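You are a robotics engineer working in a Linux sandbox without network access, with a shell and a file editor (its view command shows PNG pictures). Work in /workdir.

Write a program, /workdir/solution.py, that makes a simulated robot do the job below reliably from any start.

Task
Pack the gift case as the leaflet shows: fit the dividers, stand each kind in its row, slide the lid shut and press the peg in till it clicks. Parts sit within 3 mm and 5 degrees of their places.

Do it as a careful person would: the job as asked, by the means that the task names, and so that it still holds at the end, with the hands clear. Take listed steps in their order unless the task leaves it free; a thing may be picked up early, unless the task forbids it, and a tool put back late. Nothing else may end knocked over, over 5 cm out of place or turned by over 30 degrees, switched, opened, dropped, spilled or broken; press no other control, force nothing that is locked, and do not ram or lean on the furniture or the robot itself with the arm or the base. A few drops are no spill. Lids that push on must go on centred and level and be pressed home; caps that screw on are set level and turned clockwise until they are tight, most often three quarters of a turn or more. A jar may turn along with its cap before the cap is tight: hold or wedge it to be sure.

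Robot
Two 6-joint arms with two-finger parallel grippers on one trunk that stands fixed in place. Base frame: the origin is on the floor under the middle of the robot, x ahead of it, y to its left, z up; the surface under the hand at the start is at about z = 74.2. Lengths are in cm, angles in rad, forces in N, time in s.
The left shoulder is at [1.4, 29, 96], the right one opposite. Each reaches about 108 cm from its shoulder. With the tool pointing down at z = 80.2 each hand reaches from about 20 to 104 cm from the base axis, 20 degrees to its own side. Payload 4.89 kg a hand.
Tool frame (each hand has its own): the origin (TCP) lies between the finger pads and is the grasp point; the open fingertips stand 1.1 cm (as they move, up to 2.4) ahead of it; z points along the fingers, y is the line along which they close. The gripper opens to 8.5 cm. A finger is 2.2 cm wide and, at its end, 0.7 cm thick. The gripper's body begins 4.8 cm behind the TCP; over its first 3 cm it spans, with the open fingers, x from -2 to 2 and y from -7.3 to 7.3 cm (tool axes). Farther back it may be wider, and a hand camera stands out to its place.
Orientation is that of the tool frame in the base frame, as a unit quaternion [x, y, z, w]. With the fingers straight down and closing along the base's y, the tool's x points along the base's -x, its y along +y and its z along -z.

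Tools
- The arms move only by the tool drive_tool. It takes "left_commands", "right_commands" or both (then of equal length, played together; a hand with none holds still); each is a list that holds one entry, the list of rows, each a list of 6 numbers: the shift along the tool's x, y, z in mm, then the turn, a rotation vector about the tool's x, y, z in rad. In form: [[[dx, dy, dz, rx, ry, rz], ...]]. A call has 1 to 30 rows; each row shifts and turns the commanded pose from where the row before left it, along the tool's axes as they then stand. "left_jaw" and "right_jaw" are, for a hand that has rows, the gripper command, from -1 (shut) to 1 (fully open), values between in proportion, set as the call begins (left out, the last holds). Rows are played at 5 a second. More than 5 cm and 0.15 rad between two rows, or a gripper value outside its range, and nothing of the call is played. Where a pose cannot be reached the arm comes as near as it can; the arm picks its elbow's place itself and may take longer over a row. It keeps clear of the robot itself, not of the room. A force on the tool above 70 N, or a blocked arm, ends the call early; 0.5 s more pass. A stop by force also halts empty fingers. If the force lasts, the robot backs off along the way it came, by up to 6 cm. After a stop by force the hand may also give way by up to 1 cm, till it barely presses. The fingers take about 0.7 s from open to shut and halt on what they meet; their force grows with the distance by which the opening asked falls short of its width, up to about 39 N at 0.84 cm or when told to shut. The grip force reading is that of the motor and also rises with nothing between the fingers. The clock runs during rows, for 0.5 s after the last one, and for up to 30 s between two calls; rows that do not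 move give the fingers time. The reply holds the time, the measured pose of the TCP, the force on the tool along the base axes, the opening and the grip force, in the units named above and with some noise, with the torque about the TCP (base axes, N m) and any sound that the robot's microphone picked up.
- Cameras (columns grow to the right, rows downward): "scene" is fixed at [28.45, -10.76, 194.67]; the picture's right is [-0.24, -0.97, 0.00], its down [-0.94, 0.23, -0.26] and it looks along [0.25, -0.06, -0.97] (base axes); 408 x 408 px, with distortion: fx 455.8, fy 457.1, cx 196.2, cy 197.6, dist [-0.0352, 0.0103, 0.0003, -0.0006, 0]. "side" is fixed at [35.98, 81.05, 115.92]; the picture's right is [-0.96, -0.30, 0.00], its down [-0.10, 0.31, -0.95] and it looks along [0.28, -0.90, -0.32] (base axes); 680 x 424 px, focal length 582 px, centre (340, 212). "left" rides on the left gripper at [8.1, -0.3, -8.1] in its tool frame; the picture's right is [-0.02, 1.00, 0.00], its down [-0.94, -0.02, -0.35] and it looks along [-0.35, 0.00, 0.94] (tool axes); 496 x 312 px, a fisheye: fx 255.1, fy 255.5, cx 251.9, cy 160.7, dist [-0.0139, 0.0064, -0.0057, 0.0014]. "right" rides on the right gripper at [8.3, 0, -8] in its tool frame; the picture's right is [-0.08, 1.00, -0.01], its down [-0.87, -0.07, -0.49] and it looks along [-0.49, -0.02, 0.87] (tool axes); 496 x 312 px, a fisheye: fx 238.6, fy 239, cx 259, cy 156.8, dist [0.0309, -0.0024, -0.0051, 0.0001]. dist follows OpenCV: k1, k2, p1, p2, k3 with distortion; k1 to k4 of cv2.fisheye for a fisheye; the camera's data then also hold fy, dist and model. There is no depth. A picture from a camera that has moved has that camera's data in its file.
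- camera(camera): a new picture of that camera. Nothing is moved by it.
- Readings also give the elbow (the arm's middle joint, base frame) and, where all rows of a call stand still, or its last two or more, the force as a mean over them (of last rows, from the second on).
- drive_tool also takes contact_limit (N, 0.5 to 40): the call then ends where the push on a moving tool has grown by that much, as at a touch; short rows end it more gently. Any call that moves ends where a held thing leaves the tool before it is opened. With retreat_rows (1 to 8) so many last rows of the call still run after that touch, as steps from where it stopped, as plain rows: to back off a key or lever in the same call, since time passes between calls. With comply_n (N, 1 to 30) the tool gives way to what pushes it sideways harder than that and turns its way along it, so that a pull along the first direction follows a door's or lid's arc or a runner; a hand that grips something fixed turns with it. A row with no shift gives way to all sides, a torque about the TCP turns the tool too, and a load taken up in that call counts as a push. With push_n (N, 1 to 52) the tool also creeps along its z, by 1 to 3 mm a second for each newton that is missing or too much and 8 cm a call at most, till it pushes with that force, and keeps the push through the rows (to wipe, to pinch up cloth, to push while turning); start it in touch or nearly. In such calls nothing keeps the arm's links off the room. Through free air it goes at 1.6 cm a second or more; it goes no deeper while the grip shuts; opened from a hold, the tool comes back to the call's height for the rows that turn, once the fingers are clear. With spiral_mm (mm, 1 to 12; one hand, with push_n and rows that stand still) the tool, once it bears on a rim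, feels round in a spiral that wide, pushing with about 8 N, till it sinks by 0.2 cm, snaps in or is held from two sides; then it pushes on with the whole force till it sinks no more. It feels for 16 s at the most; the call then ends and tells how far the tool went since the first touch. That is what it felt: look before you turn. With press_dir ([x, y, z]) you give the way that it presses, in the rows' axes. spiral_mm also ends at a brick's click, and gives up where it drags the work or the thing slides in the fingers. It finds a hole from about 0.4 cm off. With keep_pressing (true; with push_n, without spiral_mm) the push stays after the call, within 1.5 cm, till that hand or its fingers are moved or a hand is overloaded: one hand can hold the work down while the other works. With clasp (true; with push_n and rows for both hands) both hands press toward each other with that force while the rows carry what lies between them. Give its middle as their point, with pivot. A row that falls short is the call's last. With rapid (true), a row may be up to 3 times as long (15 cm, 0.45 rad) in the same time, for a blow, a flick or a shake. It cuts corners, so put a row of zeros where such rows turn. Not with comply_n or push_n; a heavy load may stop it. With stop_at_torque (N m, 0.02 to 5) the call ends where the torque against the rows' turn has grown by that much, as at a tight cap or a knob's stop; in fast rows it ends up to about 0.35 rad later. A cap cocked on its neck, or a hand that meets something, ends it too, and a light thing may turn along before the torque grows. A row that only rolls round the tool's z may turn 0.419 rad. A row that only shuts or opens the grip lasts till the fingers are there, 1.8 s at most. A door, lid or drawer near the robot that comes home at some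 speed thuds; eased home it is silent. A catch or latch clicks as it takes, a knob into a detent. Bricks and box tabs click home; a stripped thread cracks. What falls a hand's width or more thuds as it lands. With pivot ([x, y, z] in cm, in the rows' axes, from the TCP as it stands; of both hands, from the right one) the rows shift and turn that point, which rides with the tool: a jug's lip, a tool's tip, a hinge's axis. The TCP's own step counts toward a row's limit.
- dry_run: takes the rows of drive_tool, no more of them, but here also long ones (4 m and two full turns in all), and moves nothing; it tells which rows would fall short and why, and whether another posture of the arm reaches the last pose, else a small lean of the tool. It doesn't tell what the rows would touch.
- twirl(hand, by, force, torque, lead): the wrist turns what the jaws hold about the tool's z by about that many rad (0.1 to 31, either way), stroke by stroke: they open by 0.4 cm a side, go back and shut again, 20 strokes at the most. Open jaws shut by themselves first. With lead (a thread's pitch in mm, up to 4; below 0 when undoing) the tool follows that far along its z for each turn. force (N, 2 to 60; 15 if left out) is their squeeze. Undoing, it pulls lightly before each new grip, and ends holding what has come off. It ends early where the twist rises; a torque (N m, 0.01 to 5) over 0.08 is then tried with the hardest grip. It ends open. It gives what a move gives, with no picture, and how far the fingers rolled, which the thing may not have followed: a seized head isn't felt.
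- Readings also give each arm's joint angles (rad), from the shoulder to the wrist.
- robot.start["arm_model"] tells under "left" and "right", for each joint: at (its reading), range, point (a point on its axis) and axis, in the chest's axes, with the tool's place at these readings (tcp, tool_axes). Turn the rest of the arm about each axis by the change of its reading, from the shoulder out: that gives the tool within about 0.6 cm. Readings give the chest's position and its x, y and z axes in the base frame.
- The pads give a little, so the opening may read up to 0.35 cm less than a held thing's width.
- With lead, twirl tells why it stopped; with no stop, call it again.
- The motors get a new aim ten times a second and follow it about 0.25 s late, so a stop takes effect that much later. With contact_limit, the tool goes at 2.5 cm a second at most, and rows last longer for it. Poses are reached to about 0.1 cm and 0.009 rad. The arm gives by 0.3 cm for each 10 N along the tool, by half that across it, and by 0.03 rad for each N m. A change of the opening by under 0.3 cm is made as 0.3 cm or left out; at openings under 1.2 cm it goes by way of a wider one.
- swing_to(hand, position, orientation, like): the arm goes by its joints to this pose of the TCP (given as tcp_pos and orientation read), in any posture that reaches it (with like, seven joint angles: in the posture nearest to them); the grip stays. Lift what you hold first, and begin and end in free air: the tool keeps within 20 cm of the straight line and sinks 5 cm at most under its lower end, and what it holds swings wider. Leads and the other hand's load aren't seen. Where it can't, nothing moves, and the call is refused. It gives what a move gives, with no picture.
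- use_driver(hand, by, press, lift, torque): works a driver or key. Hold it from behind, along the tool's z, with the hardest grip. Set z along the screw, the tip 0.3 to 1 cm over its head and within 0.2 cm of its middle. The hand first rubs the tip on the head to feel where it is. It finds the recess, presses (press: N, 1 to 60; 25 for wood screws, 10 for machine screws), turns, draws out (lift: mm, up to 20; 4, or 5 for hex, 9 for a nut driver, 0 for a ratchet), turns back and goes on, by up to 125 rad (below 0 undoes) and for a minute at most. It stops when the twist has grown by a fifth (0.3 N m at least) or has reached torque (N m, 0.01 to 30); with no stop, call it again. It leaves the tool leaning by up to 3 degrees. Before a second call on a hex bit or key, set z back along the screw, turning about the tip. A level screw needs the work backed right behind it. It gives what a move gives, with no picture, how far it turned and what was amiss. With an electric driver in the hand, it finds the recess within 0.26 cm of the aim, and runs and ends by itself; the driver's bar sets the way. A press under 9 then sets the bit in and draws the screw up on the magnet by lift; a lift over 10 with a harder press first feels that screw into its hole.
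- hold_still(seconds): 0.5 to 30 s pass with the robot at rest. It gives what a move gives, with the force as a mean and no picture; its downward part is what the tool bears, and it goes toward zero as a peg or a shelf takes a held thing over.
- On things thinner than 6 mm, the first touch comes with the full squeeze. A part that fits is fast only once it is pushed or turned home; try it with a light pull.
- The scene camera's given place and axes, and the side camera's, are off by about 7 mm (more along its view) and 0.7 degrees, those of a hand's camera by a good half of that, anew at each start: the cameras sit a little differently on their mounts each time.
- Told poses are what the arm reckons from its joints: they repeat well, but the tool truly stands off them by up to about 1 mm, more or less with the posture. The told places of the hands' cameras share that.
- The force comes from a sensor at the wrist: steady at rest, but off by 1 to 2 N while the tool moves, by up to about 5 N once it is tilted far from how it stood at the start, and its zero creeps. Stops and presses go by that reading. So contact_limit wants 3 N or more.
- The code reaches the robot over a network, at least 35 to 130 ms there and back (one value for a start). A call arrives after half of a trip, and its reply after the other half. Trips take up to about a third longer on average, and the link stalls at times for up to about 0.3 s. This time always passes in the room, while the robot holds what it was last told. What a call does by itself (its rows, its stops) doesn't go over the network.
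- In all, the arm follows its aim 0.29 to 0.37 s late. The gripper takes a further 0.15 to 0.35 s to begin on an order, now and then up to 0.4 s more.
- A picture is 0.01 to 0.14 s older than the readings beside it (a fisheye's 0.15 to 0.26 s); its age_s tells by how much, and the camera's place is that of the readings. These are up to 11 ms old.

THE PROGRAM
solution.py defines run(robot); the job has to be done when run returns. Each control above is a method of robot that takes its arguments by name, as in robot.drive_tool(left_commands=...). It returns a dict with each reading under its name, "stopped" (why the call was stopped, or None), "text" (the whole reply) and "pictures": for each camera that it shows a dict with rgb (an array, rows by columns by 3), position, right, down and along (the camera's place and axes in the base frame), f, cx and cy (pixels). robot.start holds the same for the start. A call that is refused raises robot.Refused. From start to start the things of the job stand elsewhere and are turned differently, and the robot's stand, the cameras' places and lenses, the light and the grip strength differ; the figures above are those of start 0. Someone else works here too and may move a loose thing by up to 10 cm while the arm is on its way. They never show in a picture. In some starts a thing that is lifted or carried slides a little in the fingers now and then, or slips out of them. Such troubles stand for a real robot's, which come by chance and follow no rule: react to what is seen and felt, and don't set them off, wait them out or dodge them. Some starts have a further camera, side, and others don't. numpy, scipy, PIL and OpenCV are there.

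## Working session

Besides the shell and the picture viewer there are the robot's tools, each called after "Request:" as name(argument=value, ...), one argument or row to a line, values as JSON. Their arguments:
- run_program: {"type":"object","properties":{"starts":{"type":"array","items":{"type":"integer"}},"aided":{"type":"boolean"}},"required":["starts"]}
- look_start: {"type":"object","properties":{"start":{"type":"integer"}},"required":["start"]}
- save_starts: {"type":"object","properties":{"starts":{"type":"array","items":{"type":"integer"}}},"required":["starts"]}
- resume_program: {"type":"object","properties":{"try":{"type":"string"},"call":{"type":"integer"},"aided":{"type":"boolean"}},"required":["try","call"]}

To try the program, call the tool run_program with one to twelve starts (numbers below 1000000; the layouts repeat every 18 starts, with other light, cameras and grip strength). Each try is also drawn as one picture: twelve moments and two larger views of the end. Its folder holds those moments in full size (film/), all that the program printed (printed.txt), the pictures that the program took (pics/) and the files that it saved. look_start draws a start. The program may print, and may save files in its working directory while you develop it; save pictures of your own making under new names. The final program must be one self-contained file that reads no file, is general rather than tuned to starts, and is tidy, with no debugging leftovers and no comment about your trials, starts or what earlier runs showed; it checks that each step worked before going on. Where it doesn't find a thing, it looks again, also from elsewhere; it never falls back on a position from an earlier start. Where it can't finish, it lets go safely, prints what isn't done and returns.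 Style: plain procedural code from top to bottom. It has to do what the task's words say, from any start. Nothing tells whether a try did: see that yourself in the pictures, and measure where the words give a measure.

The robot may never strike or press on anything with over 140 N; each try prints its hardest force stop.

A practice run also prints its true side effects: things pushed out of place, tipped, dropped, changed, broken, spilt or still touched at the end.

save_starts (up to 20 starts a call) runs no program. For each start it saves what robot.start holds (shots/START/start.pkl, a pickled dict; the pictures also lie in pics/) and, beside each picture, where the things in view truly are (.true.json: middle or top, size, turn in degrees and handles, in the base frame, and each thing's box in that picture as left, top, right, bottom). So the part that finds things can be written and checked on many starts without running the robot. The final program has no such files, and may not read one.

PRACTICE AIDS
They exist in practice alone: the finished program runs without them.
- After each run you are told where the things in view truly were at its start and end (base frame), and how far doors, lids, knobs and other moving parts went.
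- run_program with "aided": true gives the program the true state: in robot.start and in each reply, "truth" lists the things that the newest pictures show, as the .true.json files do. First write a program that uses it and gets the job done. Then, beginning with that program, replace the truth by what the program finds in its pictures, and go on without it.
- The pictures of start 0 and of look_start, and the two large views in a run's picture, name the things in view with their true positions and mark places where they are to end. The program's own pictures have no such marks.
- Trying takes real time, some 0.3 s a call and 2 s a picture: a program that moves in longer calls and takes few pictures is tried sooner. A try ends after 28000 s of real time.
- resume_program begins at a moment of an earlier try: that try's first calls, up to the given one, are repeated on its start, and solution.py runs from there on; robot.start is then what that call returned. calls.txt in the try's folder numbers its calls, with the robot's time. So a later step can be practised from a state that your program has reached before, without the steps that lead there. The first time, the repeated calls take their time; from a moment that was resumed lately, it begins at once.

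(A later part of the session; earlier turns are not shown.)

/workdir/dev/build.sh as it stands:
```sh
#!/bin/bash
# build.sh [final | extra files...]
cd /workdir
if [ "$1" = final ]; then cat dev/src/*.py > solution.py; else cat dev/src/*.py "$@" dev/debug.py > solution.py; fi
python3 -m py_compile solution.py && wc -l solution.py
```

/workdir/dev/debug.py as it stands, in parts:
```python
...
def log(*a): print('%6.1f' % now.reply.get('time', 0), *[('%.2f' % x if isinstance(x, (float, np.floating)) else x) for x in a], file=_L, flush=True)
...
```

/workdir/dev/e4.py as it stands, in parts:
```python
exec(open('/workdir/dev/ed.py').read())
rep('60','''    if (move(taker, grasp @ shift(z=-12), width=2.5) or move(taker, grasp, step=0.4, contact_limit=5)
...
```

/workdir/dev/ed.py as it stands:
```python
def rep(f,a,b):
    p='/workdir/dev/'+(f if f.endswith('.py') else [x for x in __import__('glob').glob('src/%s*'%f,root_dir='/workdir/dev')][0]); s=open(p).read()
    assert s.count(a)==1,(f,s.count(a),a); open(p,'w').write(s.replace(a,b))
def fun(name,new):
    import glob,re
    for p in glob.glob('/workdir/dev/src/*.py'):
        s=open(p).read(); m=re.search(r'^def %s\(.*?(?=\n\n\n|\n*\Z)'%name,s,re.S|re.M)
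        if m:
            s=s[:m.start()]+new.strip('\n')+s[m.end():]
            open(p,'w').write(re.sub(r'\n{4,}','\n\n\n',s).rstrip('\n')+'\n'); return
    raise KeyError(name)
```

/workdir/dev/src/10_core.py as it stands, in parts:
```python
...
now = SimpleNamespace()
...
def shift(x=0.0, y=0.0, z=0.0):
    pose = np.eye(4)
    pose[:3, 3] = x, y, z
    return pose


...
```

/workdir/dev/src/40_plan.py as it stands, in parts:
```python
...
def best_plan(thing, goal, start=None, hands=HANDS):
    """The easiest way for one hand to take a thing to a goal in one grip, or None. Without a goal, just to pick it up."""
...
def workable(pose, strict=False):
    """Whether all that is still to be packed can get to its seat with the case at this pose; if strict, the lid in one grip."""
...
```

```bash
cd /workdir && cat dev/src/70_job.py; sed -n 219,296p dev/src/40_plan.py; sed -n 231,304p dev/src/60_steps.py; cat dev/t51.py
```

```text
# ---------------------------------------------------------------- the job

def get_bearings():
    for attempts_left in (2, 1, 0):
        try:
            find_case()
            survey()
            calibrate()
            return survey()
        except Trouble:
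            if not attempts_left:
                raise


def arrange_case():
    """Where a seat is out of reach or the lid's way is blocked, the case is moved as little as will do."""
    if now.good_stand is not None and abs(now.good_stand - now.case.pose).max() < 0.4:
        return
    if not workable(now.case.pose):
        look_into_case()
        stand = next((pose for strict in (True, False) for pose in drag_places(now.case)
                      if workable(shift(1.5) @ pose, strict) and best_plan(now.case, pose)), None)
        if stand is not None:
            drag(now.case, stand)
            look_into_case()
            survey()
            return
    now.good_stand = now.case.pose


def bring_rack(rack, kind, goal):
    """Drags the rack to where one hand can take its dividers to a goal. Returns whether there is such a place."""
    place = next((pose for pose in drag_places(rack) if best_plan(rack, pose) and all(
        best_plan(divider, goal, shift(1.5) @ pose @ inverse(rack.pose) @ divider.pose) for divider in loose(kind))), None)
    if place is not None:
        now.rack_home = rack.pose if now.rack_home is None else now.rack_home
        drag(rack, place)
        find_dividers()
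    return place is not None


def take_up(kind, goal):
    """Picks up the loose thing of a kind that is easiest to take to a goal; if none can be taken there, one is brought nearer."""
    if kind in DIVIDER_END and not any(thing.astray for thing in loose(kind)):
        find_dividers()
    for _ in range(6):
        if kind in missing():
            survey()
        if not loose(kind):
            hunt(kind, middle_of(next(iter(all_of("rack") * (kind in DIVIDER_END)), now.case)))
        choice = [thing for thing in loose(kind) if thing.astray] or loose(kind)
        costs = {thing: plan.cost for thing in choice if (plan := best_plan(thing, goal))}
        # A closer look may show that a grip won't do after all; the next round goes by what it showed.
        with suppress(NoGrip):
            if costs:
                return fetch(min(costs, key=costs.get), goal)
            thing = max(choice, key=lambda thing: len(hands_at(thing, thing.pose)))
            if (tilt_of(thing.pose) > 0.5 or kind == "lid") and not hands_at(thing, thing.pose):
                if not make_room(thing):
                    slide_clear(thing)
                    lose(thing)
                    recover()
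            elif kind not in DIVIDER_END:
                relay(thing, goal)
            elif thing.astray or not bring_rack(*all_of("rack"), kind, goal):
                thing.astray = True
                fetch(thing, None)
                return get_good_hold(goal)
    raise Trouble("no hand can take a %s to its place" % kind)


def get_good_hold(goal):
    """Makes sure that the load is held so that it can go to a goal: if not, a divider is handed over, all else put down."""
    for _ in range(6):
        inspect_load()
        if can_place(goal):
            return
        if now.held.thing.kind not in DIVIDER_END:
            return put_aside()
        hand_over(goal)
    raise Trouble("the hands get no good hold of the %s" % now.held.thing.kind)


def open_seats():
    """The kinds and seats that are still to be packed, in the leaflet's order."""
    return [(kind, seat) for kind in ORDER for seat in seats(kind)
            if not any(thing.packed and not thing.astray and miss_of(thing, seat) < 2 for thing in all_of(kind))]


def check_packing(newest):
    """Measures the thing that has just been packed and the goods around it; what sits off its seat is marked astray."""
    view = look_into_case()
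    newest.leeway *= 1.25
    for thing in all_of(*ROWS) if newest.kind in ROWS else [newest]:
        if thing.packed and locate(view, thing, 0.25 if thing.kind in DIVIDER_END else 1.2):
            thing.astray = sits_off(thing, 0.08 * (thing is not newest))
        elif thing is newest:
            lose(thing)
            raise Trouble("the %s is not in its place" % thing.kind)


def lock(peg):
    """Presses the peg home."""
    top = points_of(now.case.pose, [HOLE_X, 0, PEG_HOME + TURNED["peg"][-1][-1]])[0]
    hand = nearest_hand(top)
    park(OTHER[hand])
    height = press_on(hand, top, 55)
    if height < -0.6 or not now.clicks and height > 0.2:
        lose(peg)
        raise Trouble("the peg has not clicked")


def rise():
    """Takes the hands straight up, so that even a load that has swung in the fingers clears everything."""
    for hand in HANDS:
        move(hand, within_reach(hand, at_height(now.aim[hand], max(now.aim[hand][2, 3], now.table + 27))), step=1.5)


def recover():
    """Takes stock anew after a mishap."""
    rise()
    still_held()
    view = look_into_case()
    for lid in all_of("lid"):
        if lid.packed and locate(view, lid):
            lid.astray = sits_off(lid)
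    if now.lost and now.lost.kind in DIVIDER_END:
        find_dividers()
        if len(all_of(*DIVIDER_END)) == 4:
            now.lost = None
    if now.lost:
        hunt(now.lost.kind, middle_of(now.lost))
    else:
        survey()


def pack(kind, seat, regrip):
    """Gets one thing onto its seat and checks that it is there."""
    if now.held and regrip and kind not in DIVIDER_END:
        inspect_load()
        put_aside()
    elif now.held and now.held.thing.kind != kind:
        put_aside()
    elif now.held:
        get_good_hold(now.case.pose @ seat)
    if not now.held:
        arrange_case()
        take_up(kind, now.case.pose @ seat)
    thing, now.clicks = now.held.thing, 0
    {"lid": slide_lid, "peg": insert_peg}.get(kind, put_in)(seat)
    check_packing(thing)


def pack_all():
    """Fills one seat after the other and locks the case; after a mishap it takes stock and tries again."""
    mishaps, shaken = Counter(), False
    while True:
        stage = len(open_seats())
        try:
            if shaken:
                recover()
            shaken = False
            if not open_seats():
                return lock(*all_of("peg"))
            pack(*open_seats()[0], regrip=mishaps[stage] % 2 == 0)
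        except Trouble as trouble:
            mishaps[stage], shaken = mishaps[stage] + 1, True
            if mishaps[stage] > 12:
                raise
            print("Trying again: %s." % trouble)


def tidy_up():
    """Lets go of what is still held, puts the rack back if it was moved, and takes the hands clear."""
    for _ in range(4):
        try:
            rise()
            if still_held():
                put_aside()
            home, now.rack_home = now.rack_home, None
            for rack in all_of("rack"):
                if home is not None and length((rack.pose - home)[:2, 3]) > 3.5:
                    drag(rack, home)
            return park(*HANDS)
        except (Trouble, now.robot.Refused) as trouble:
            print("While tidying up: %s." % trouble)


def run(robot):
    begin(robot)
    try:
        get_bearings()
        pack_all()
    except (Trouble, DeadEnd, robot.Refused) as trouble:
        print("Stopped: %s. Not done: %s." % (trouble, ", ".join([kind for kind, _ in open_seats()] + ["locking"])))
    tidy_up()
def free_places(thing, keep_clear=(), lying=False):
    """Poses on the bare table with room for a thing, the handiest for both arms first."""
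    yaws = [0] if thing.kind in ROWS and not lying else np.arange(0, 6.2, np.pi / 6)
    poses = nudged(shift(z=now.table) @ resting_pose(thing.kind, lying), np.eye(4), ON_TABLE,
                   grid(np.arange(35, 100, 2.5), np.arange(-70, 70, 2.5), yaws))
    room = floor_room(thing, poses, others(thing) + list(keep_clear))
    reach = np.max([length(poses[:, :2, 3] - now.shoulder[hand][:2]) for hand in HANDS], 0)
    cost = np.maximum(reach, 80) + 0.15 * length(poses[:, :3, 3] - thing.pose[:3, 3]) - 3 * np.minimum(room, 5)
    cost -= 0.5 * np.minimum(inside_table(poses[:, :3, 3]), 14)
    return poses[room > 1.5][np.argsort(cost[room > 1.5])][:125 * len(yaws)]


def drag_places(thing):
    """Poses to which the case or the rack can be dragged, those that take the least work first."""
    steps = np.arange(-20, 21, 2.5)
    motions = grid(steps, steps, np.linspace(-1.8, 1.8, 19) if thing is now.case else [0])
    ways = np.array([nudged(thing.pose, shift(*thing.pose[:3, 3]), ON_TABLE, part * motions) for part in np.linspace(0, 1, 7)])
    fixed = [other for other in others(thing) if other.kind not in TURNED and other not in riders(thing)]
    room = floor_room(thing, ways, fixed)
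    free = (room[1:] > np.minimum(room[0], 1.2)).all(0)
    work = length(motions * [1, 1, 12])
    for other in now.things:
        if other.kind in TURNED and not other.packed:
            work[free] += 8 * (floor_room(thing, ways[1:, free], [other]).min(0) < 1)
    return ways[-1, free][np.argsort(work[free])]


def seats(kind):
    """The places of a kind of thing in the case."""
    if kind == "long divider":
        return [spot(0, y, FLOOR) for y in (-CELL_Y / 2, CELL_Y / 2)]
    if kind == "short divider":
        return [spot(x, 0, FLOOR) @ turn(z=np.pi / 2) for x in (-CELL_X / 2, CELL_X / 2)]
    if kind in ROWS:
        return [spot(x, ROWS[kind], FLOOR) for x in (-CELL_X, CELL_X, 0)]
    return [spot(HOLE_X - LID_HOLE_X, 0, GROOVE) if kind == "lid" else spot(HOLE_X, 0, PEG_SET)]


def miss_of(thing, seat):
    """How far, on average, the points of a thing are from where they would be on a seat; heights count less."""
    points = thing.shape.points * ([0, 0, 1] if thing.kind in TURNED else 1)
    misses = points_of(thing.pose, points) - points_of(now.case.pose @ seat @ spins_of(thing.kind), points)
    return length(misses * [1, 1, 0.3]).mean(1).min()


def sits_off(thing, grace=0.0):
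    return min(miss_of(thing, seat) for seat in seats(thing.kind)) > thing.leeway + grace


def nearest_hand(point):
    return min(HANDS, key=lambda hand: length(point - now.shoulder[hand]))


def hands_near(point):
    return [hand for hand in HANDS if hand == nearest_hand(point) or length(point - now.shoulder[hand]) < 90]


def workable(pose, strict=False):
    """Whether all that is still to be packed can get to its seat with the case at this pose; if strict, the lid in one grip."""
    case, things, tall = now.case, now.things, all_of("leaflet", "clutter")
    # Dividers and lid are hard to pass from one hand to the other.
    sources = {"lid": loose("lid"), **dict.fromkeys(DIVIDER_END, all_of("rack"))}
    parts = [new_thing(kind, pose @ seat) for kind in ORDER for seat in seats(kind)]
    now.case, lid = new_thing("case", pose), parts[-2]
    now.things = [now.case, *tall]
    possible = (room_at(points_of(way_out(lid, lid.pose), lid.shape.points), tall).min() > 1
                and all(best_plan(source, lid.pose) for source in sources["lid"] * strict))
    for index in sorted(range(sum(thing.packed and not thing.astray for thing in things), len(parts)), key=lambda k: (parts[k].kind in ROWS, -k)):
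        part, now.things = parts[index], [now.case, *tall, *parts[:index]]
        possible = possible and any(all(hand in hands_near(middle_of(source)) for source in sources.get(part.kind, []))
                                    for hand in hands_at(part, part.pose))
    now.case, now.things = case, things
    return possible


# ---------------------------------------------------------------- getting about

def travel(hand, goal, width=None):
def relay(thing, goal=None, keep_clear=()):
    """Moves a thing to a free place; given a goal, if possible to one from which a hand can easily take it there."""
    takers, givers = hands_at(thing, thing.pose), HANDS if goal is None else hands_at(thing, goal)
    stages = [(place, goal) for place in free_places(thing, keep_clear)]
    stages += [(place, None) for place in now.chance.permutation(free_places(thing, keep_clear, thing.astray)[:300])]
    options = ((onward is None, away.cost + there.cost, place) for place, onward in stages if takers and givers
               and (away := best_plan(thing, onward, place, givers)) and (there := best_plan(thing, place, hands=takers)))
    best = min(islice(options, 6), key=lambda option: option[:2], default=None)
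    if best is None:
        lose(thing)
        raise Trouble("the %s can't be brought within reach" % thing.kind)
    fetch(thing, best[2])
    set_down(best[2])


def make_room(thing):
    """Moves the nearest of the loose goods that keep the fingers from a thing. Returns whether there was one."""
    things = now.things
    gaps = {other: room_at(middle_of(other), [thing]) for other in others(thing) if other.kind in ROWS and not other.packed}
    near = [other for other, gap in gaps.items() if gap < 12 and hands_at(other, other.pose)]
    now.things = [other for other in things if other not in near]
    helps, now.things = near and hands_at(thing, thing.pose), things
    if helps:
        surroundings = shape([loft(*[circle(thing.shape.size + 8, z) for z in (0, 5)])])
        relay(min(near, key=gaps.get), keep_clear=[new_thing("clutter", shift(*middle_of(thing)[:2], now.table), surroundings)])
    return helps


def slide_clear(thing):
    """Slides a lying thing to where the fingers can get round it, with the shut fingertips on its top."""
    round_, around = thing.kind in TURNED, others(thing)
    if thing.kind == "lid":
        top = shift(*thing.pose[:3, 3]) @ spot(*-8 * unit(thing.pose[:2, 3]), PLATE)
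    else:
        top = shift(*points_of(thing.pose, [0, 0, 2.7])[0]) @ spot(z=max(TURNED[thing.kind])[0] if round_ else 0.15)
    presses = np.array([press for spin in spins_of("peg")[::3] for press, _, _ in pinches(top @ spin, 0, 0, (0, 0.25, 0.5))])
    offsets = grid(np.arange(-18, 19, 1.5), np.arange(-18, 19, 1.5), [0])
    # Across its axis a round thing would only roll away from under the fingers.
    offsets = offsets[abs(unit(offsets) @ thing.pose[:3, 2]) >= 0.93 * round_]
    points = points_of(shift(z=0.3) @ thing.pose, thing.shape.points)
    for offset in offsets[np.argsort(length(offsets))]:
        room = room_at(points + np.linspace(0, 1, 12)[:, None, None] * offset, around).min(1)
        if room.min() < min(room[0], 0) - 0.1 or not hands_at(thing, shift(*offset - unit(offset)) @ thing.pose):
            continue
        for hand in HANDS:
            cost = presses[:, 2, 2] + sum(np.where(reaches(hand, poses), hand_crowding(hand, shift(z=0.2) @ poses, 0, around), np.inf)
                                          + 0.02 * abs(posture(hand, poses).roll) for poses in (presses, shift(*offset) @ presses))
            if np.isfinite(cost).any():
                press = presses[np.argmin(cost)]
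                park(OTHER[hand])
                travel(hand, shift(z=2) @ press, 0)
                move(hand, shift(z=-0.6) @ press, step=0.1, contact_limit=4)
                move(hand, shift(z=-0.15) @ now.aim[hand], shift(*offset[:2], -0.15) @ now.aim[hand], step=0.3, contact_limit=15)
                return move(hand, shift(z=APPROACH) @ now.aim[hand], step=0.8)


def drag(thing, pose):
    """Slides the case or the rack over the table, after taking loose goods out of its way."""
    track = [new_thing(thing.kind, stage) for stage in way_out(thing, pose)]
    for other in others(thing):
        if other.kind in TURNED and not other.packed and floor_room(other, other.pose, track[:-1]) < 0.8:
            relay(other, keep_clear=track)
    plan = plan_for(thing, pose)
    hand, way = plan.hand, way_out(thing, pose)[::-1] @ plan.hold
    park(OTHER[hand])
    travel(hand, shift(z=APPROACH + 2) @ way[0], plan.wide)
    close_on(thing, plan)
    move(hand, *way, step=0.4, contact_limit=30)
    note_moved(thing, at_height(upright(tool(hand) @ inverse(plan.hold)), now.table))
    set_opening(hand, plan.wide)
    move(hand, shift(z=APPROACH + 2) @ now.aim[hand], step=0.8)


def bring_to(seat):
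# offline rehearsal on made-up layouts: t51.py first last
exec(open('/workdir/dev/t50.py').read().split("if __name__=='__main__':\n  for n in sorted")[0])
def made_up(seed):
    rg=np.random.default_rng(seed)
    while True:
        n=rg.choice(list(W)); world(n); T=table_frame()
        stand=(rg.uniform(-61,-42),rg.uniform(54,72),rg.normal(2,9) if rg.random()<0.85 else rg.uniform(-38,38))
        M=inverse(shift(*stand[:2],0)@turn(z=np.radians(stand[2])))@inverse(T)
        q=rg.choice([-90,-90,180,0,90])+rg.uniform(-20,20); c=now.case; c.pose=shift(*c.pose[:3,3])@turn(z=heading(T)+np.radians(q))
        for t in all_of('peg','lid'): m=shift(*middle_of(t)); t.pose=m@turn(z=rg.uniform(0,6.3))@inverse(m)@t.pose
        for t,k in zip(all_of(*ROWS),rg.permutation([t.kind for t in all_of(*ROWS)])): t.kind=str(k); t.shape=SHAPES[k]
        if min(room_at(points_of(t.pose,t.shape.points),[u]).min() for u in all_of('case','lid') for t in others(u) if t.kind!='clutter')<0.8: continue
        for t in now.things: t.pose=M@t.pose
        E=now.table_edges; N=E[:,:2]@M[:2,:2].T; now.table_edges=np.c_[N,E[:,2]-N@M[:2,3]]
        w=M[:2,:2]@now.wall[:2]; now.wall=np.r_[w,now.wall[2]+w@M[:2,3]]
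        far=max(min(length(t.pose[:2,3]-now.shoulder[h][:2]) for h in HANDS) for t in all_of(*ORDER))
        if far<104: return 'from %d stand (%.0f,%.0f,%.0f) q %.0f case (%.0f,%.0f,%.0f) far %.0f'%(n%18,*stand,q,*c.pose[:2,3],np.degrees(heading(c.pose)),far)
def get_good_hold(goal): OUT.append('HANDOVER')
if __name__=='__main__':
  for seed in (range(int(sys.argv[1]),int(sys.argv[2])) if len(sys.argv)==3 else map(int,sys.argv[2:])):
    s=made_up(seed); OUT=[]; t0=time.time()
    try: rehearse()
    except Exception as e: OUT.append('FAIL crash %r'%e)
    print(seed,s,'|','; '.join(OUT),'%.0fs'%(time.time()-t0),flush=True)
```

```bash
cd /workdir && python3 - <<'EOF'
exec(open('/workdir/dev/ed.py').read())
rep('70',"""if workable(shift(1.5) @ pose, strict) and best_plan(now.case, pose)), None)""","""if workable(shift(1.5) @ pose, strict) and workable(pose) and best_plan(now.case, pose)), None)""")
EOF
cat dev/t50.py; timeout 500 python3 dev/t51.py x 148 148 2>&1 | head -1
```

```text
exec(open('/workdir/dev/t20.py').read().split("if __name__")[0])
def table_frame():
    # origin: front right corner; x away from the robot
    w=now.wall; ax=np.array([-w[1],w[0]]); E=now.table_edges; k=np.argmax([-(e[:2]@ax) for e in E]); 
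    pts=grid(np.arange(0,140,.5),np.arange(-110,100,.5),[0]); pts=pts[inside_table(pts)>0][:,:2]
    o=ax*np.percentile(pts@ax,0.2)+w[:2]*w[2]
    return shift(*o,0)@turn(z=np.arctan2(ax[1],ax[0]))
if __name__=='__main__':
  for n in sorted({k%18:k for k in W}.values(),key=lambda k:k%18):
    world(n); T=table_frame(); B=inverse(T); f=lambda t:'(%3.0f,%3.0f,%4.0f)'%(*(B@t.pose)[:2,3],np.degrees(heading(B@t.pose)))
    far=max(min(length(t.pose[:2,3]-now.shoulder[h][:2]) for h in HANDS) for t in all_of(*ORDER))
    print('%2d robot (%3.0f,%3.0f,%4.0f)'%(n%18,*B[:2,3],np.degrees(heading(B))),*[k[:4]+f(all_of(k)[0]) for k in ('case','rack','lid','leaflet') if all_of(k)],'far %.0f'%far)
148 from 9 stand (-55,61,-13) q 75 case (80,22,88) far 102 | drag case [ 2.5 -2.5] 46; FAIL no lid 68s
```

```bash
cd /workdir && cat dev/resume.py dev/debug.py dev/cap.py dev/xp.py; python3 dev/resume.py 039_start405:103; wc dev/x_state.py; tail -c 1200 dev/x_state.py
```

```text
# usage: resume.py RUN:PIC[:kind:x,y,z] ... -> writes dev/x_state.py (restore(robot) + run); prints the call numbers
exec(open('/workdir/dev/off.py').read())
import base64,zlib
S=[]
for a in sys.argv[1:]:
    a=a.split(':'); R=Run(a[0]); k=int(a[1]); st=dict(R.pics[k]['state']); st['start']={q:R.d['start'][q] for q in ('arm_model','chest position')}; st['time']=R.pics[k]['last']['time']
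    st['lost']=(a[2],eval(a[3])) if len(a)>2 else None; S.append(st)
    print(a[0],'call',[int(l.split()[0]) for l in open(R.path+'/calls.txt') if 'camera' in l][k-len(R.pics)]-1)
open('/workdir/dev/x_state.py','w').write('''
def restore(robot):
    import base64, zlib, pickle
    st = min(pickle.loads(zlib.decompress(base64.b64decode(%r))), key=lambda st: abs(st['time'] - robot.start['time']))
    robot.start.update(st['start']); _begin0(robot)
    for key in ('scale', 'table', 'table_edges', 'table_colour', 'camera_fix', 'bias', 'balance', 'wall'): setattr(now, key, st.get(key, getattr(now, key, None)))
    for (kind, pose, packed, form), (astray, fallen) in zip(st['things'], st['flags']):
        t = new_thing(kind, pose, form or (FALLEN if fallen else SEATED if packed else SHAPES)[kind]); t.packed, t.astray = packed, astray; now.things.append(t)
    now.case = all_of('case')[0]; now.aim = {h: tool(h) for h in HANDS}
    if st['lost']: now.lost = new_thing(st['lost'][0], shift(*st['lost'][1]))
_begin0, begin = begin, restore
def get_bearings():
    if now.lost: hunt(now.lost.kind, middle_of(now.lost))
'''%base64.b64encode(zlib.compress(pickle.dumps(S))))

# ======== development hooks (not part of the final program)
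import pickle as _pk, time as _time, traceback as _tb
np.set_printoptions(precision=2, suppress=True, linewidth=170)
_L = open('log.txt', 'w'); __import__('faulthandler').enable(_L); _PICS = []; _TR = {}
def log(*a): print('%6.1f' % now.reply.get('time', 0), *[('%.2f' % x if isinstance(x, (float, np.floating)) else x) for x in a], file=_L, flush=True)
def _state():
    return dict(scale=now.scale, table=now.table, camera_fix=dict(now.camera_fix), table_edges=getattr(now, 'table_edges', None), table_colour=now.table_colour, balance=dict(now.balance), wall=now.wall,
                things=[(t.kind, t.pose, t.packed, t.shape if t.kind not in SHAPES else None) for t in now.things], flags=[(t.astray, t.shape is FALLEN.get(t.kind)) for t in now.things], held=now.held and now.held.thing in now.things and (now.held.hand, now.held.thing.kind, now.held.pose, now.things.index(now.held.thing)), bias=dict(now.bias))
class _R:
    def __init__(s, r): s.r = r; s.start = r.start; s.Refused = r.Refused
    def __getattr__(s, n):
        def f(**k):
            r = getattr(s.r, n)(**k)
            if n == 'camera':
                P = dict(r['pictures'][k['camera']]); P.pop('rgb')
                P.update(cam=k['camera'], last={a: b for a, b in now.reply.items() if a not in ('pictures', 'text', 'truth')}, truth=r.get('truth'), state=_state())
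                _PICS.append(P); _TR['t'] = r.get('truth') or []
            else:
                if r.get('stopped'): log('   touch' if 'as much as was asked' in r['stopped'] else '   STOP ' + r['stopped'][:90], *[np.array(r[h + q]) for h in HANDS if h + '_commands' in k for q in ('_wrist_force', '_tcp_pos')])
                for key in r:
                    if 'sound' in key or 'heard' in key: log('   SOUND', key, r[key])
            return r
        return f
def _err(t, pose=None):
    pose = t.pose if pose is None else pose
    c = points_of(pose, t.shape.middle + [.312 * (t.kind == 'case'), 0, 0])[0]
    T = [u for u in _TR.get('t', []) if t.kind in u['name'].replace('sliding', '')]
    if not T: return 'at %s' % c
    u = min(T, key=lambda u: length(c - u['centre']))
    yaw = '' if t.kind in TURNED else ' yaw %.1f' % np.degrees(wrap(2 * (heading(pose) - np.radians(u['yaw']))) / 2)
    return 'err %s%s tilt %.1f/%s' % (c - u['centre'], yaw, np.degrees(tilt_of(pose)), u['tilt'])
def _hook(name, after=None, before=None):
    if name not in globals(): return
    f = globals()[name]
    def g(*a, **k):
        if before: before(*a, **k)
        r = f(*a, **k)
        if after: after(r, *a, **k)
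        return r
    globals()[name] = g
def _ti(s, *a): Exception.__init__(s, *a); log('!! TROUBLE', *a, '(pic %d)' % (len(_PICS) - 1))
Trouble.__init__ = _ti
_hook('calibrate', lambda r: log('calibrated', '%.4f' % now.scale, now.table, now.case.score, now.bias['left'], now.bias['right'], _err(now.case), *[now.camera_fix[h] * [1, 1, 1, 57, 57, 57] for h in HANDS]))
_hook('survey', lambda r, *a, **k: log('survey pic', len(_PICS) - 1, ' '.join('%s(%.0f,%.0f|%.1f)' % (t.kind[:4], *t.pose[:2, 3], t.score or t.shape.size) for t in now.things if not t.packed), 'missing', missing()))
_hook('look_into_rack', lambda r, k: log('  dividers pic', len(_PICS) - 1, *['%s %.2f %s' % (t.kind[0], t.score, _err(t)[:30]) for t in riders(k)]))
_hook('examine', lambda r, v, k, p, *a: log('  EXAMINE', k, p, 'pics', len(_PICS) - len(v), len(_PICS) - 1, 'score', r.score, 'at', apply(inverse(now.case.pose), middle_of(r)), _err(r)))
_hook('inspect_load', lambda r: log('  INSPECT pic', len(_PICS) - 1, now.held.thing.score, 'slid', (inverse(_TR['p']) @ now.held.pose)[:3, 3], rotation_of(inverse(_TR['p']) @ now.held.pose) * 57, _err(now.held.thing)), lambda: _TR.update(p=now.held.pose))
_hook('plan_hand_over', lambda r, g: log('  HAND OVER from', now.held.hand, r[0][:3, 3], r[0][:3, 2]))
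_hook('close_on', lambda r, t, p: log(' gripped', t.kind, p.hand, 'cost', p.cost, 'w', p.width, opening(p.hand), 'slack', p.wide - p.width, 'hold', p.hold[:3, 3], p.hold[:3, 2]))
_hook('locate', lambda r, v, t, *a, **k: t in now.things and (not t.packed or t.astray or not r or t.kind not in ROWS) and log('  locate', t.kind, v.camera, 'pic', len(_PICS) - 1, r, t.score, _err(t)))
_hook('locate_case', lambda r, v, *a, **k: log('  case', v.camera, 'pic', len(_PICS) - 1, now.case.score, _err(now.case)))
_hook('fetch', None, lambda t, *a, **k: log('FETCH', t.kind, t.pose[:2, 3]))
_hook('check_lid', lambda r: log('  load pic', len(_PICS) - 1, _err(now.held.thing)))
_hook('lower', lambda r, h, *a, **k: log('  lower', r, force(h)))
_run = run
def run(robot):
    t0 = _time.process_time()
    try: _run(_R(robot))
    except Exception: log(_tb.format_exc()); print(_tb.format_exc()[-100:])
    log('END cpu', _time.process_time() - t0, 'MB', __import__('resource').getrusage(0).ru_maxrss // 1024)
    _pk.dump(dict(pics=_PICS, state=_state(), start={k: v for k, v in robot.start.items() if k != 'pictures'}), open('pics.pkl', 'wb'))

_hook('check_packing', lambda r, t: log('PLACED', t.kind, min(miss_of(t, s) for s in seats(t.kind)), *['ASTRAY ' + u.kind for u in now.things if u.astray]))
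_hook('press_on', lambda r, h, *a: log('  pressed', r, now.clicks))
_hook('drag', None, lambda t, p: log('DRAG', t.kind, (p - t.pose)[:2, 3], np.degrees(wrap(heading(p) - heading(t.pose)))))
_hook('set_down', None, lambda p: log('SET DOWN', p[:2, 3]))
_hook('hunt', None, lambda k, p: log('HUNT', k, p))
_hook('bring_to', lambda r, s: log('  brought pic', len(_PICS) - 1, _err(now.held.thing)))
_hook('let_go', None, lambda p: now.held.thing.kind == 'peg' and log('  peg let go', (tool(now.held.hand) - holding_at(p))[:3, 3] @ now.case.pose[:3, :3]))
def _gw(load, along):
    P = now.case.pose; e = inverse(P @ seats('lid')[0]) @ tool(now.held.hand) @ _TR.get('lid', now.held.pose)
    log('     feed', e[:3, 3], (rotation_of(e) * 57.3).round(1), 'F', (load[:3] @ P[:3, :3]).round(1), 'T', load[3:] @ P[:3, :3])
_hook('give_way', None, _gw)
_hook('feed_lid', lambda r, *a: log('  FED', r), lambda *a: _TR.update(lid=_TR.get('lid0', now.held.pose)))

# ---- practice only: keeps a try short
_examine0, _C = examine, dict(n=0)
def examine(*a):
    _C['n'] += 1
    if _C['n'] > globals().get('_CAP', 24) or now.reply['time'] > 4200: raise DeadEnd('cap')
    return _examine0(*a)
_P={}; _STOP=None
_CAP=30
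039_start405 call 612
  13   92 6154 dev/x_state.py
CvXAyywpyBKiVv+SqfCHzezT+UoH9lfnzLSOlfdzb53/EAdZfE9rolWUdGoirpIwGedFb3K6uJ5B2mqYDOvO9Lpz1O1C6SJSlcfZ+TfOMtVGK0UhxWjbKeZuyYhInO6XZInuNxM3a8VlID0QpuIg7CVxqJxNwdU4PcCfGxsb2NySa5x4EBcTON3jMJ9i1cSDu/qwGYXT3Sv5BO1viaruzAx3WGdYM0VAtQQ7dtF3RidHdybaJ7X4I6LZr2+WYLX3BlBM2RQLqNVMcy6YOTH/xRri1tBVHeRmCJNLRfHhiw3ufJJpp15ySze+k+qQ1SvWpOoO86Pa0AKKJt8rmaWmGj3YwzqDf4pWrzQotRru/jUtk6MjOBIb8cISFEwaig3KZNKEY/OvWrgztz+t3mCSphJd/xvxZ9uT'))), key=lambda st: abs(st['time'] - robot.start['time']))
    robot.start.update(st['start']); _begin0(robot)
    for key in ('scale', 'table', 'table_edges', 'table_colour', 'camera_fix', 'bias', 'balance', 'wall'): setattr(now, key, st.get(key, getattr(now, key, None)))
    for (kind, pose, packed, form), (astray, fallen) in zip(st['things'], st['flags']):
        t = new_thing(kind, pose, form or (FALLEN if fallen else SEATED if packed else SHAPES)[kind]); t.packed, t.astray = packed, astray; now.things.append(t)
    now.case = all_of('case')[0]; now.aim = {h: tool(h) for h in HANDS}
    if st['lost']: now.lost = new_thing(st['lost'][0], shift(*st['lost'][1]))
_begin0, begin = begin, restore
def get_bearings():
    if now.lost: hunt(now.lost.kind, middle_of(now.lost))
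```

```bash
cd /workdir; sed -n 123,187p dev/src/40_plan.py; sed -n 1,12p dev/src/60_steps.py; grep -n "def hunt" -A45 dev/src/57_fallen.py
```

```text
def efforts(hand, thing, pose, holds, widths, slack=0.4, ignored=()):
    """What it costs to take a thing from a pose, or put it there, with each hold, the jaws open by slack."""
    way, things = way_out(thing, pose), [other for other in others(thing) if other not in ignored]
    tools = way[:, None, None] @ holds
    arm = posture(hand, tools)
    spare, roll = arm.spare.min(0), abs(arm.roll).max(0)
    turning = abs(arm.yaw[0] - posture(hand, now.aim[hand]).yaw)
    cost = 1.5 / (1 + abs(spare)) + 0.05 * roll ** 2 + 0.12 * turning + 2 * ramp(roll, 2.6, 3.0)
    cant = abs(tools[0, ..., 2, 1])
    cost += 2 * cant
    cost[(spare < 0.4) | (cant > (0.85 if thing.astray else 0.05)) | (tools[0, ..., 2, 2] > -0.45)] = np.inf
    for stage in tools[way[:, 2, 3] < way[0, 2, 3] + 1]:
        for width in np.unique(widths):
            chosen = np.isfinite(cost) & (widths == width)[:, None]
            wide = min(width + slack, FULL_OPENING)
            if chosen.any():
                opened = stage[chosen] @ shift(z=tip_ahead(width) - tip_ahead(wide))
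                cost[chosen] += in_parts(lambda part: hand_crowding(hand, part, wide, things), opened, 500)
    return cost


def in_case(pose):
    x, y, z = apply(inverse(now.case.pose), pose[:3, 3]) / now.scale
    return CLOSED_END < x < OPEN_END and abs(y) < OUTER_Y and z < GROOVE + PLATE


def way_out(thing, pose):
    """The poses that a thing passes as it leaves this one, or, read backward, as it gets there."""
    if thing.kind in ("case", "rack"):
        motion = np.r_[(thing.pose - pose)[:2, 3], wrap(heading(thing.pose) - heading(pose))]
        count = 2 + int(length(motion * [0.5, 0.5, 8]))
        return nudged(pose, shift(*pose[:3, 3]), ON_TABLE, np.linspace(0 * motion, motion, count))
    if not in_case(pose) or thing.kind == "peg":
        return np.array([pose, shift(z=APPROACH) @ pose])
    if thing.kind == "lid":
        return np.array([pose, pose @ spot(LID_TRAVEL / 2), pose @ spot(LID_TRAVEL), pose @ spot(LID_TRAVEL, 0, 3)])
    return np.array([pose, shift(z=now.table + RIM * now.scale + 2 - heights_of(thing, pose).min()) @ pose])


def hands_at(thing, pose):
    """The hands that can take a thing from this pose, or put it there."""
    holds, widths, _ = holds_for(thing)
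    return [hand for hand in HANDS if np.isfinite(efforts(hand, thing, pose, holds, widths)).any()]


def best_plan(thing, goal, start=None, hands=HANDS):
    """The easiest way for one hand to take a thing to a goal in one grip, or None. Without a goal, just to pick it up."""
    start = thing.pose if start is None else start
    holds, widths, awkward = holds_for(thing)
    slacks, plans = (0.4, 0.7, 1.4, 2.4), []
    for hand in hands:
        places = np.zeros(holds.shape[:2]) if goal is None else efforts(hand, thing, goal, holds, widths, ignored=riders(thing))
        if np.isfinite(places).any():
            picks = np.array([efforts(hand, thing, start, holds, widths, slack) + 0.8 / slack for slack in slacks])
            # Nothing may be in the way of the fingers as they close.
            picks[np.isinf(picks.cumsum(0))] = np.inf
            costs = awkward + picks.min((0, 2)) + places.min(1)
            grip = np.argmin(costs)
            slack, spin = np.unravel_index(np.argmin(picks[:, grip]), picks[:, grip].shape)
            plans.append(SimpleNamespace(cost=costs[grip], hand=hand, width=widths[grip], hold=holds[grip, spin],
                                         wide=min(widths[grip] + slacks[slack], FULL_OPENING),
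                                         spin=holds[grip, np.argmin(places[grip])] @ inverse(holds[grip, spin])))
    return min((plan for plan in plans if np.isfinite(plan.cost)), key=lambda plan: plan.cost, default=None)




# ---------------------------------------------------------------- taking and putting

def lose(thing):
    """Forgets where a thing is; it will be hunted for."""
    if thing.kind in ORDER:
        now.things.remove(thing)
        now.lost = thing


def plan_for(thing, goal, hands=HANDS):
152:def hunt(kind, near):
153-    """Looks for a lost thing with the hands' cameras, and takes note of how it lies."""
154-    thing = next((thing for point in likely_places(near) if (thing := sighting(kind, point))), None)
155-    if thing is None:
156-        raise DeadEnd("no %s is to be found" % kind)
157-    thing.pose = shift(z=max(0, ground_under(thing.pose) - heights_of(thing, thing.pose).min())) @ thing.pose
158-    thing.packed, thing.astray = in_case(thing.pose), sits_off(thing)
159-    if kind in ROWS and tilt_of(thing.pose) < 0.001:
160-        thing.shape = SHAPES[kind]
161-    now.things = [other for other in now.things if other.kind != "clutter" or room_at(other.pose[:3, 3], [thing]) > 4] + [thing]
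162-    now.lost = None
163-    survey()
```

```bash
cd /workdir && cat > dev/x12.py <<'EOF'

# ---- practice only: the lid counts as out of reach where it lies
_efforts0 = efforts
def efforts(hand, thing, pose, *a, **k):
    c = _efforts0(hand, thing, pose, *a, **k)
    if thing.kind == 'lid' and pose[0, 3] > 101.5: c[:] = np.inf
    return c
_slide0 = slide_clear
def slide_clear(t):
    log('SLIDE', t.kind, t.pose[:3, 3]); r = _slide0(t); log('SLID', r); return r
EOF
dev/build.sh dev/x_state.py dev/x12.py
```

```text
2246 solution.py
```

Request:
resume_program(
  try="039_start405",
  call=612,
  aided=true,
)

```text
start 405: the program ran to its end; ended at 1748 s after 281 calls; force stops 0; side effects: none; picture: runs/041_start405/film.png
truly, at the start (base frame, cm): pine gift case middle [89.4, 7.5, 80.1], turned 15.0 degrees; long divider middle [88.8, 38.1, 77.6], turned 75.0 degrees; short divider middle [95.3, 36.4, 77.6], turned 75.0 degrees; long divider middle [92.1, 37.2, 77.6], turned 75.0 degrees; short divider middle [98.5, 35.5, 77.6], turned 75.0 degrees; small oil bottle middle [71.2, -33.5, 78.7], turned 22.0 degrees; small oil bottle middle [81.2, -13.0, 78.7], turned -121.0 degrees; small oil bottle middle [73.7, -18.0, 78.7], turned -101.0 degrees; small honey jar middle [73.7, -9.5, 78.5], turned -52.0 degrees; small honey jar middle [76.6, 39.4, 78.5], turned -1.0 degrees; small honey jar middle [67.2, 27.1, 78.5], turned -173.0 degrees; round paprika tin middle [63.1, 38.8, 78.5], turned -115.0 degrees; round paprika tin middle [68.7, 2.0, 78.5], turned -121.0 degrees; round paprika tin middle [73.6, 54.0, 78.5], turned 153.0 degrees; sliding lid middle [104.8, -26.1, 76.0], turned -30.0 degrees; red locking peg middle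 [85.2, -25.0, 75.5], turned -66.0 degrees
truly, at the end (base frame, cm): pine gift case middle [77.0, 7.7, 80.1], turned 94.0 degrees; long divider middle [80.3, 7.7, 77.8], turned 94.0 degrees; short divider middle [77.3, 4.0, 77.8], turned 4.0 degrees; long divider middle [73.9, 7.2, 77.8], turned 94.0 degrees; short divider middle [76.8, 11.0, 77.8], turned -176.0 degrees; small oil bottle middle [71.1, 0.0, 79.5], turned 62.0 degrees; small oil bottle middle [70.6, 7.0, 79.5], turned -121.0 degrees; small oil bottle middle [70.2, 14.0, 79.5], turned -147.0 degrees; small honey jar middle [77.1, 7.5, 79.3], turned -53.0 degrees; small honey jar middle [76.5, 14.4, 79.3], turned -2.0 degrees; small honey jar middle [77.6, 0.5, 79.3], turned 111.0 degrees; round paprika tin middle [83.9, 1.1, 79.3], turned -101.0 degrees; round paprika tin middle [83.4, 7.9, 79.3], turned -99.0 degrees; round paprika tin middle [82.8, 14.9, 79.3], turned -157.0 degrees; sliding lid middle [77.0, 8.3, 85.4], turned 95.0 degrees; red locking peg middle [76.1, 18.6, 84.4], turned 86.0 degrees
Trying again: the peg is not where it was.
Trying again: the peg is not where it was.
```

```bash
cd /workdir && grep -v "feed " runs/041_start405/log.txt | cut -c1-200 | head -90
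```

```text
1208.7 SLIDE lid [104.78 -26.    74.57]
1222.2    touch [-0.1 -0.6  1. ] [ 97.03 -24.18  77.74]
1233.7 SLID None
1242.9   case right pic 0 0.98 err [ 0.04  0.05 -0.08] yaw 0.4 tilt 0.0/0
1242.9 HUNT lid [104.78 -26.    75.95]
1266.4   EXAMINE lid [104.78 -26.    78.57] pics 2 4 score 2.29 at [-35.23 -20.76   1.38] err [ 0.07  0.01 -0.05] yaw -0.2 tilt 0.0/0
1289.0   EXAMINE lid [100.47 -25.99  75.95] pics 5 7 score 2.33 at [-35.23 -20.76   1.38] err [ 0.07  0.01 -0.05] yaw -0.2 tilt 0.0/0
1300.6 survey pic 8 case(77,8|1.0) rack(94,37|12.0) lid(100,-26|2.3) leaf(110,17|3.1) bloc(78,-29|3.0) peg(87,-24|3.1) clut(114,40|5.9) clut(128,-45|6.3) missing []
1300.6 FETCH lid [100.47 -25.99]
1309.4   locate lid right pic 9 True 2.25 err [ 0.04  0.01 -0.05] yaw -0.2 tilt 0.0/0
1316.8   locate lid right pic 10 True 2.31 err [ 0.09 -0.03 -0.05] yaw -0.2 tilt 0.0/0
1322.2  gripped lid right cost 2.89 w 1.94 1.98 slack 2.40 hold [-0.91  0.    3.31] [ 0.68  0.   -0.73]
1331.5   brought pic 11 err [0.03 0.09 0.31] yaw -0.4 tilt 0.2/1
1332.7   load pic 12 err [ 0.04 -0.    0.07] yaw -0.4 tilt 0.7/1
1335.4    touch [ 1.2 -0.2 -2.6] [75.32 29.89 87.85]
1339.9   FED False
1342.3    touch [ 1.2 -1.  -2.5] [75.3  29.86 87.89]
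1346.9   FED False
1349.3    touch [ 1.  -0.4 -2.7] [75.34 29.9  87.77]
1353.8   FED False
1389.5   FED True
1389.5    touch [ 0.9 -0.8 -2.5] [77.04  7.5  87.73]
1402.0   case right pic 13 0.97 err [ 0.02  0.07 -0.08] yaw 0.5 tilt 0.0/0
1402.0   locate lid right pic 13 True 1.59 err [0.01 0.05 0.07] yaw -0.6 tilt 0.0/0
1402.0 PLACED lid 0.06
1402.0 FETCH peg [ 86.75 -23.99]
1411.6   locate peg right pic 14 False 0 err [ 0.06  0.06 -0.05] tilt 92.0/92
1411.6 !! TROUBLE the peg is not where it was (pic 14)
1418.8   case right pic 15 0.83 err [ 0.01  0.1  -0.08] yaw 0.4 tilt 0.0/0
1418.8   locate lid right pic 15 True 1.73 err [-0.    0.05  0.07] yaw -0.4 tilt 0.0/0
1425.0 survey pic 16 case(77,7|0.8) rack(94,37|12.0) leaf(110,17|3.0) bloc(78,-29|2.9) peg(87,-24|3.2) clut(115,40|6.2) clut(128,-45|6.1) missing []
1425.0 FETCH peg [ 86.8 -23.9]
1436.8   locate peg right pic 17 False 0 err [ 0.13  0.13 -0.05] tilt 92.0/92
1436.8 !! TROUBLE the peg is not where it was (pic 17)
1444.0   case right pic 18 0.84 err [ 0.01  0.09 -0.08] yaw 0.4 tilt 0.0/0
1444.0   locate lid right pic 18 True 1.73 err [0.   0.04 0.07] yaw -0.4 tilt 0.0/0
1458.9 survey pic 20 case(77,7|0.8) rack(94,37|12.0) leaf(110,17|3.1) bloc(78,-29|3.0) clut(85,-26|2.9) clut(114,40|5.9) clut(128,-45|6.1) missing ['peg']
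1475.3 survey pic 22 case(77,7|0.8) rack(94,37|12.0) leaf(110,17|3.1) bloc(78,-29|3.0) clut(85,-26|2.9) clut(115,40|6.3) clut(128,-45|6.1) missing ['peg']
1475.3 HUNT peg [77.04  7.49 80.02]
1509.5   EXAMINE peg [77.04  7.49 78.57] pics 24 28 score 0.07 at [11.25  0.04 10.56] err [-9.06 43.71  9.64] tilt 0.0/92
1544.6   EXAMINE peg [ 84.75 -25.5   78.57] pics 29 32 score 1.84 at [-32.96  -5.66   0.87] err [ 0.01  0.06 -0.05] tilt 90.0/92
1592.8   EXAMINE peg [ 85.21 -24.94  75.45] pics 33 37 score 1.76 at [-32.96  -5.64   0.87] err [-0.01  0.06 -0.05] tilt 90.0/92
1608.3 survey pic 38 case(77,7|0.8) rack(94,37|12.0) peg(87,-24|1.8) leaf(110,17|3.1) bloc(78,-29|3.0) clut(114,40|6.0) clut(128,-45|6.2) missing []
1608.3 FETCH peg [ 86.6  -23.88]
1626.8   locate peg right pic 39 True 1.00 err [-0.15  0.11 -0.05] tilt 90.0/92
1634.8   locate peg right pic 40 True 1.92 err [ 0.06  0.14 -0.05] tilt 90.0/92
1640.6  gripped peg right cost 2.82 w 1.75 1.71 slack 2.40 hold [-0.   -1.9   3.62] [ 0.    0.76 -0.64]
1642.0 SET DOWN [ 70.88 -10.97]
1652.8    touch [ 1.9 -1.3 -1.1] [ 69.02 -14.14  77.38]
1655.7   lower 0.03 [ 1.9  -1.3  -1.1   0.23  0.11  0.14]
1655.7   peg let go [0.02 0.02 0.03]
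1659.3 FETCH peg [ 70.88 -10.97]
1671.1   locate peg left pic 41 True 3.14 err [ 0.06  0.04 -0.05] tilt 92.0/92
1679.0   locate peg left pic 42 True 3.16 err [ 0.05  0.   -0.05] tilt 92.0/92
1684.8  gripped peg left cost 3.56 w 1.75 1.71 slack 2.40 hold [-1.54  0.    3.93] [ 0.52 -0.   -0.85]
1695.0   brought pic 43 err [-0.04  0.01 -0.08] tilt 0.1/1
1706.7   peg let go [-0.    0.05 -0.01]
1716.9   case left pic 44 0.98 err [ 0.    0.11 -0.08] yaw 0.4 tilt 0.0/0
1716.9   locate peg left pic 44 True 1.19 err [ 0.03 -0.1  -0.06] tilt 0.0/1
1716.9 PLACED peg 0.11
1722.2    touch [-0.3  0.1  0.3] [76.2  18.64 89.16]
1735.3    SOUND heard snap
1741.3   pressed -0.09 1
1747.5 END cpu 71.32 MB 247
```

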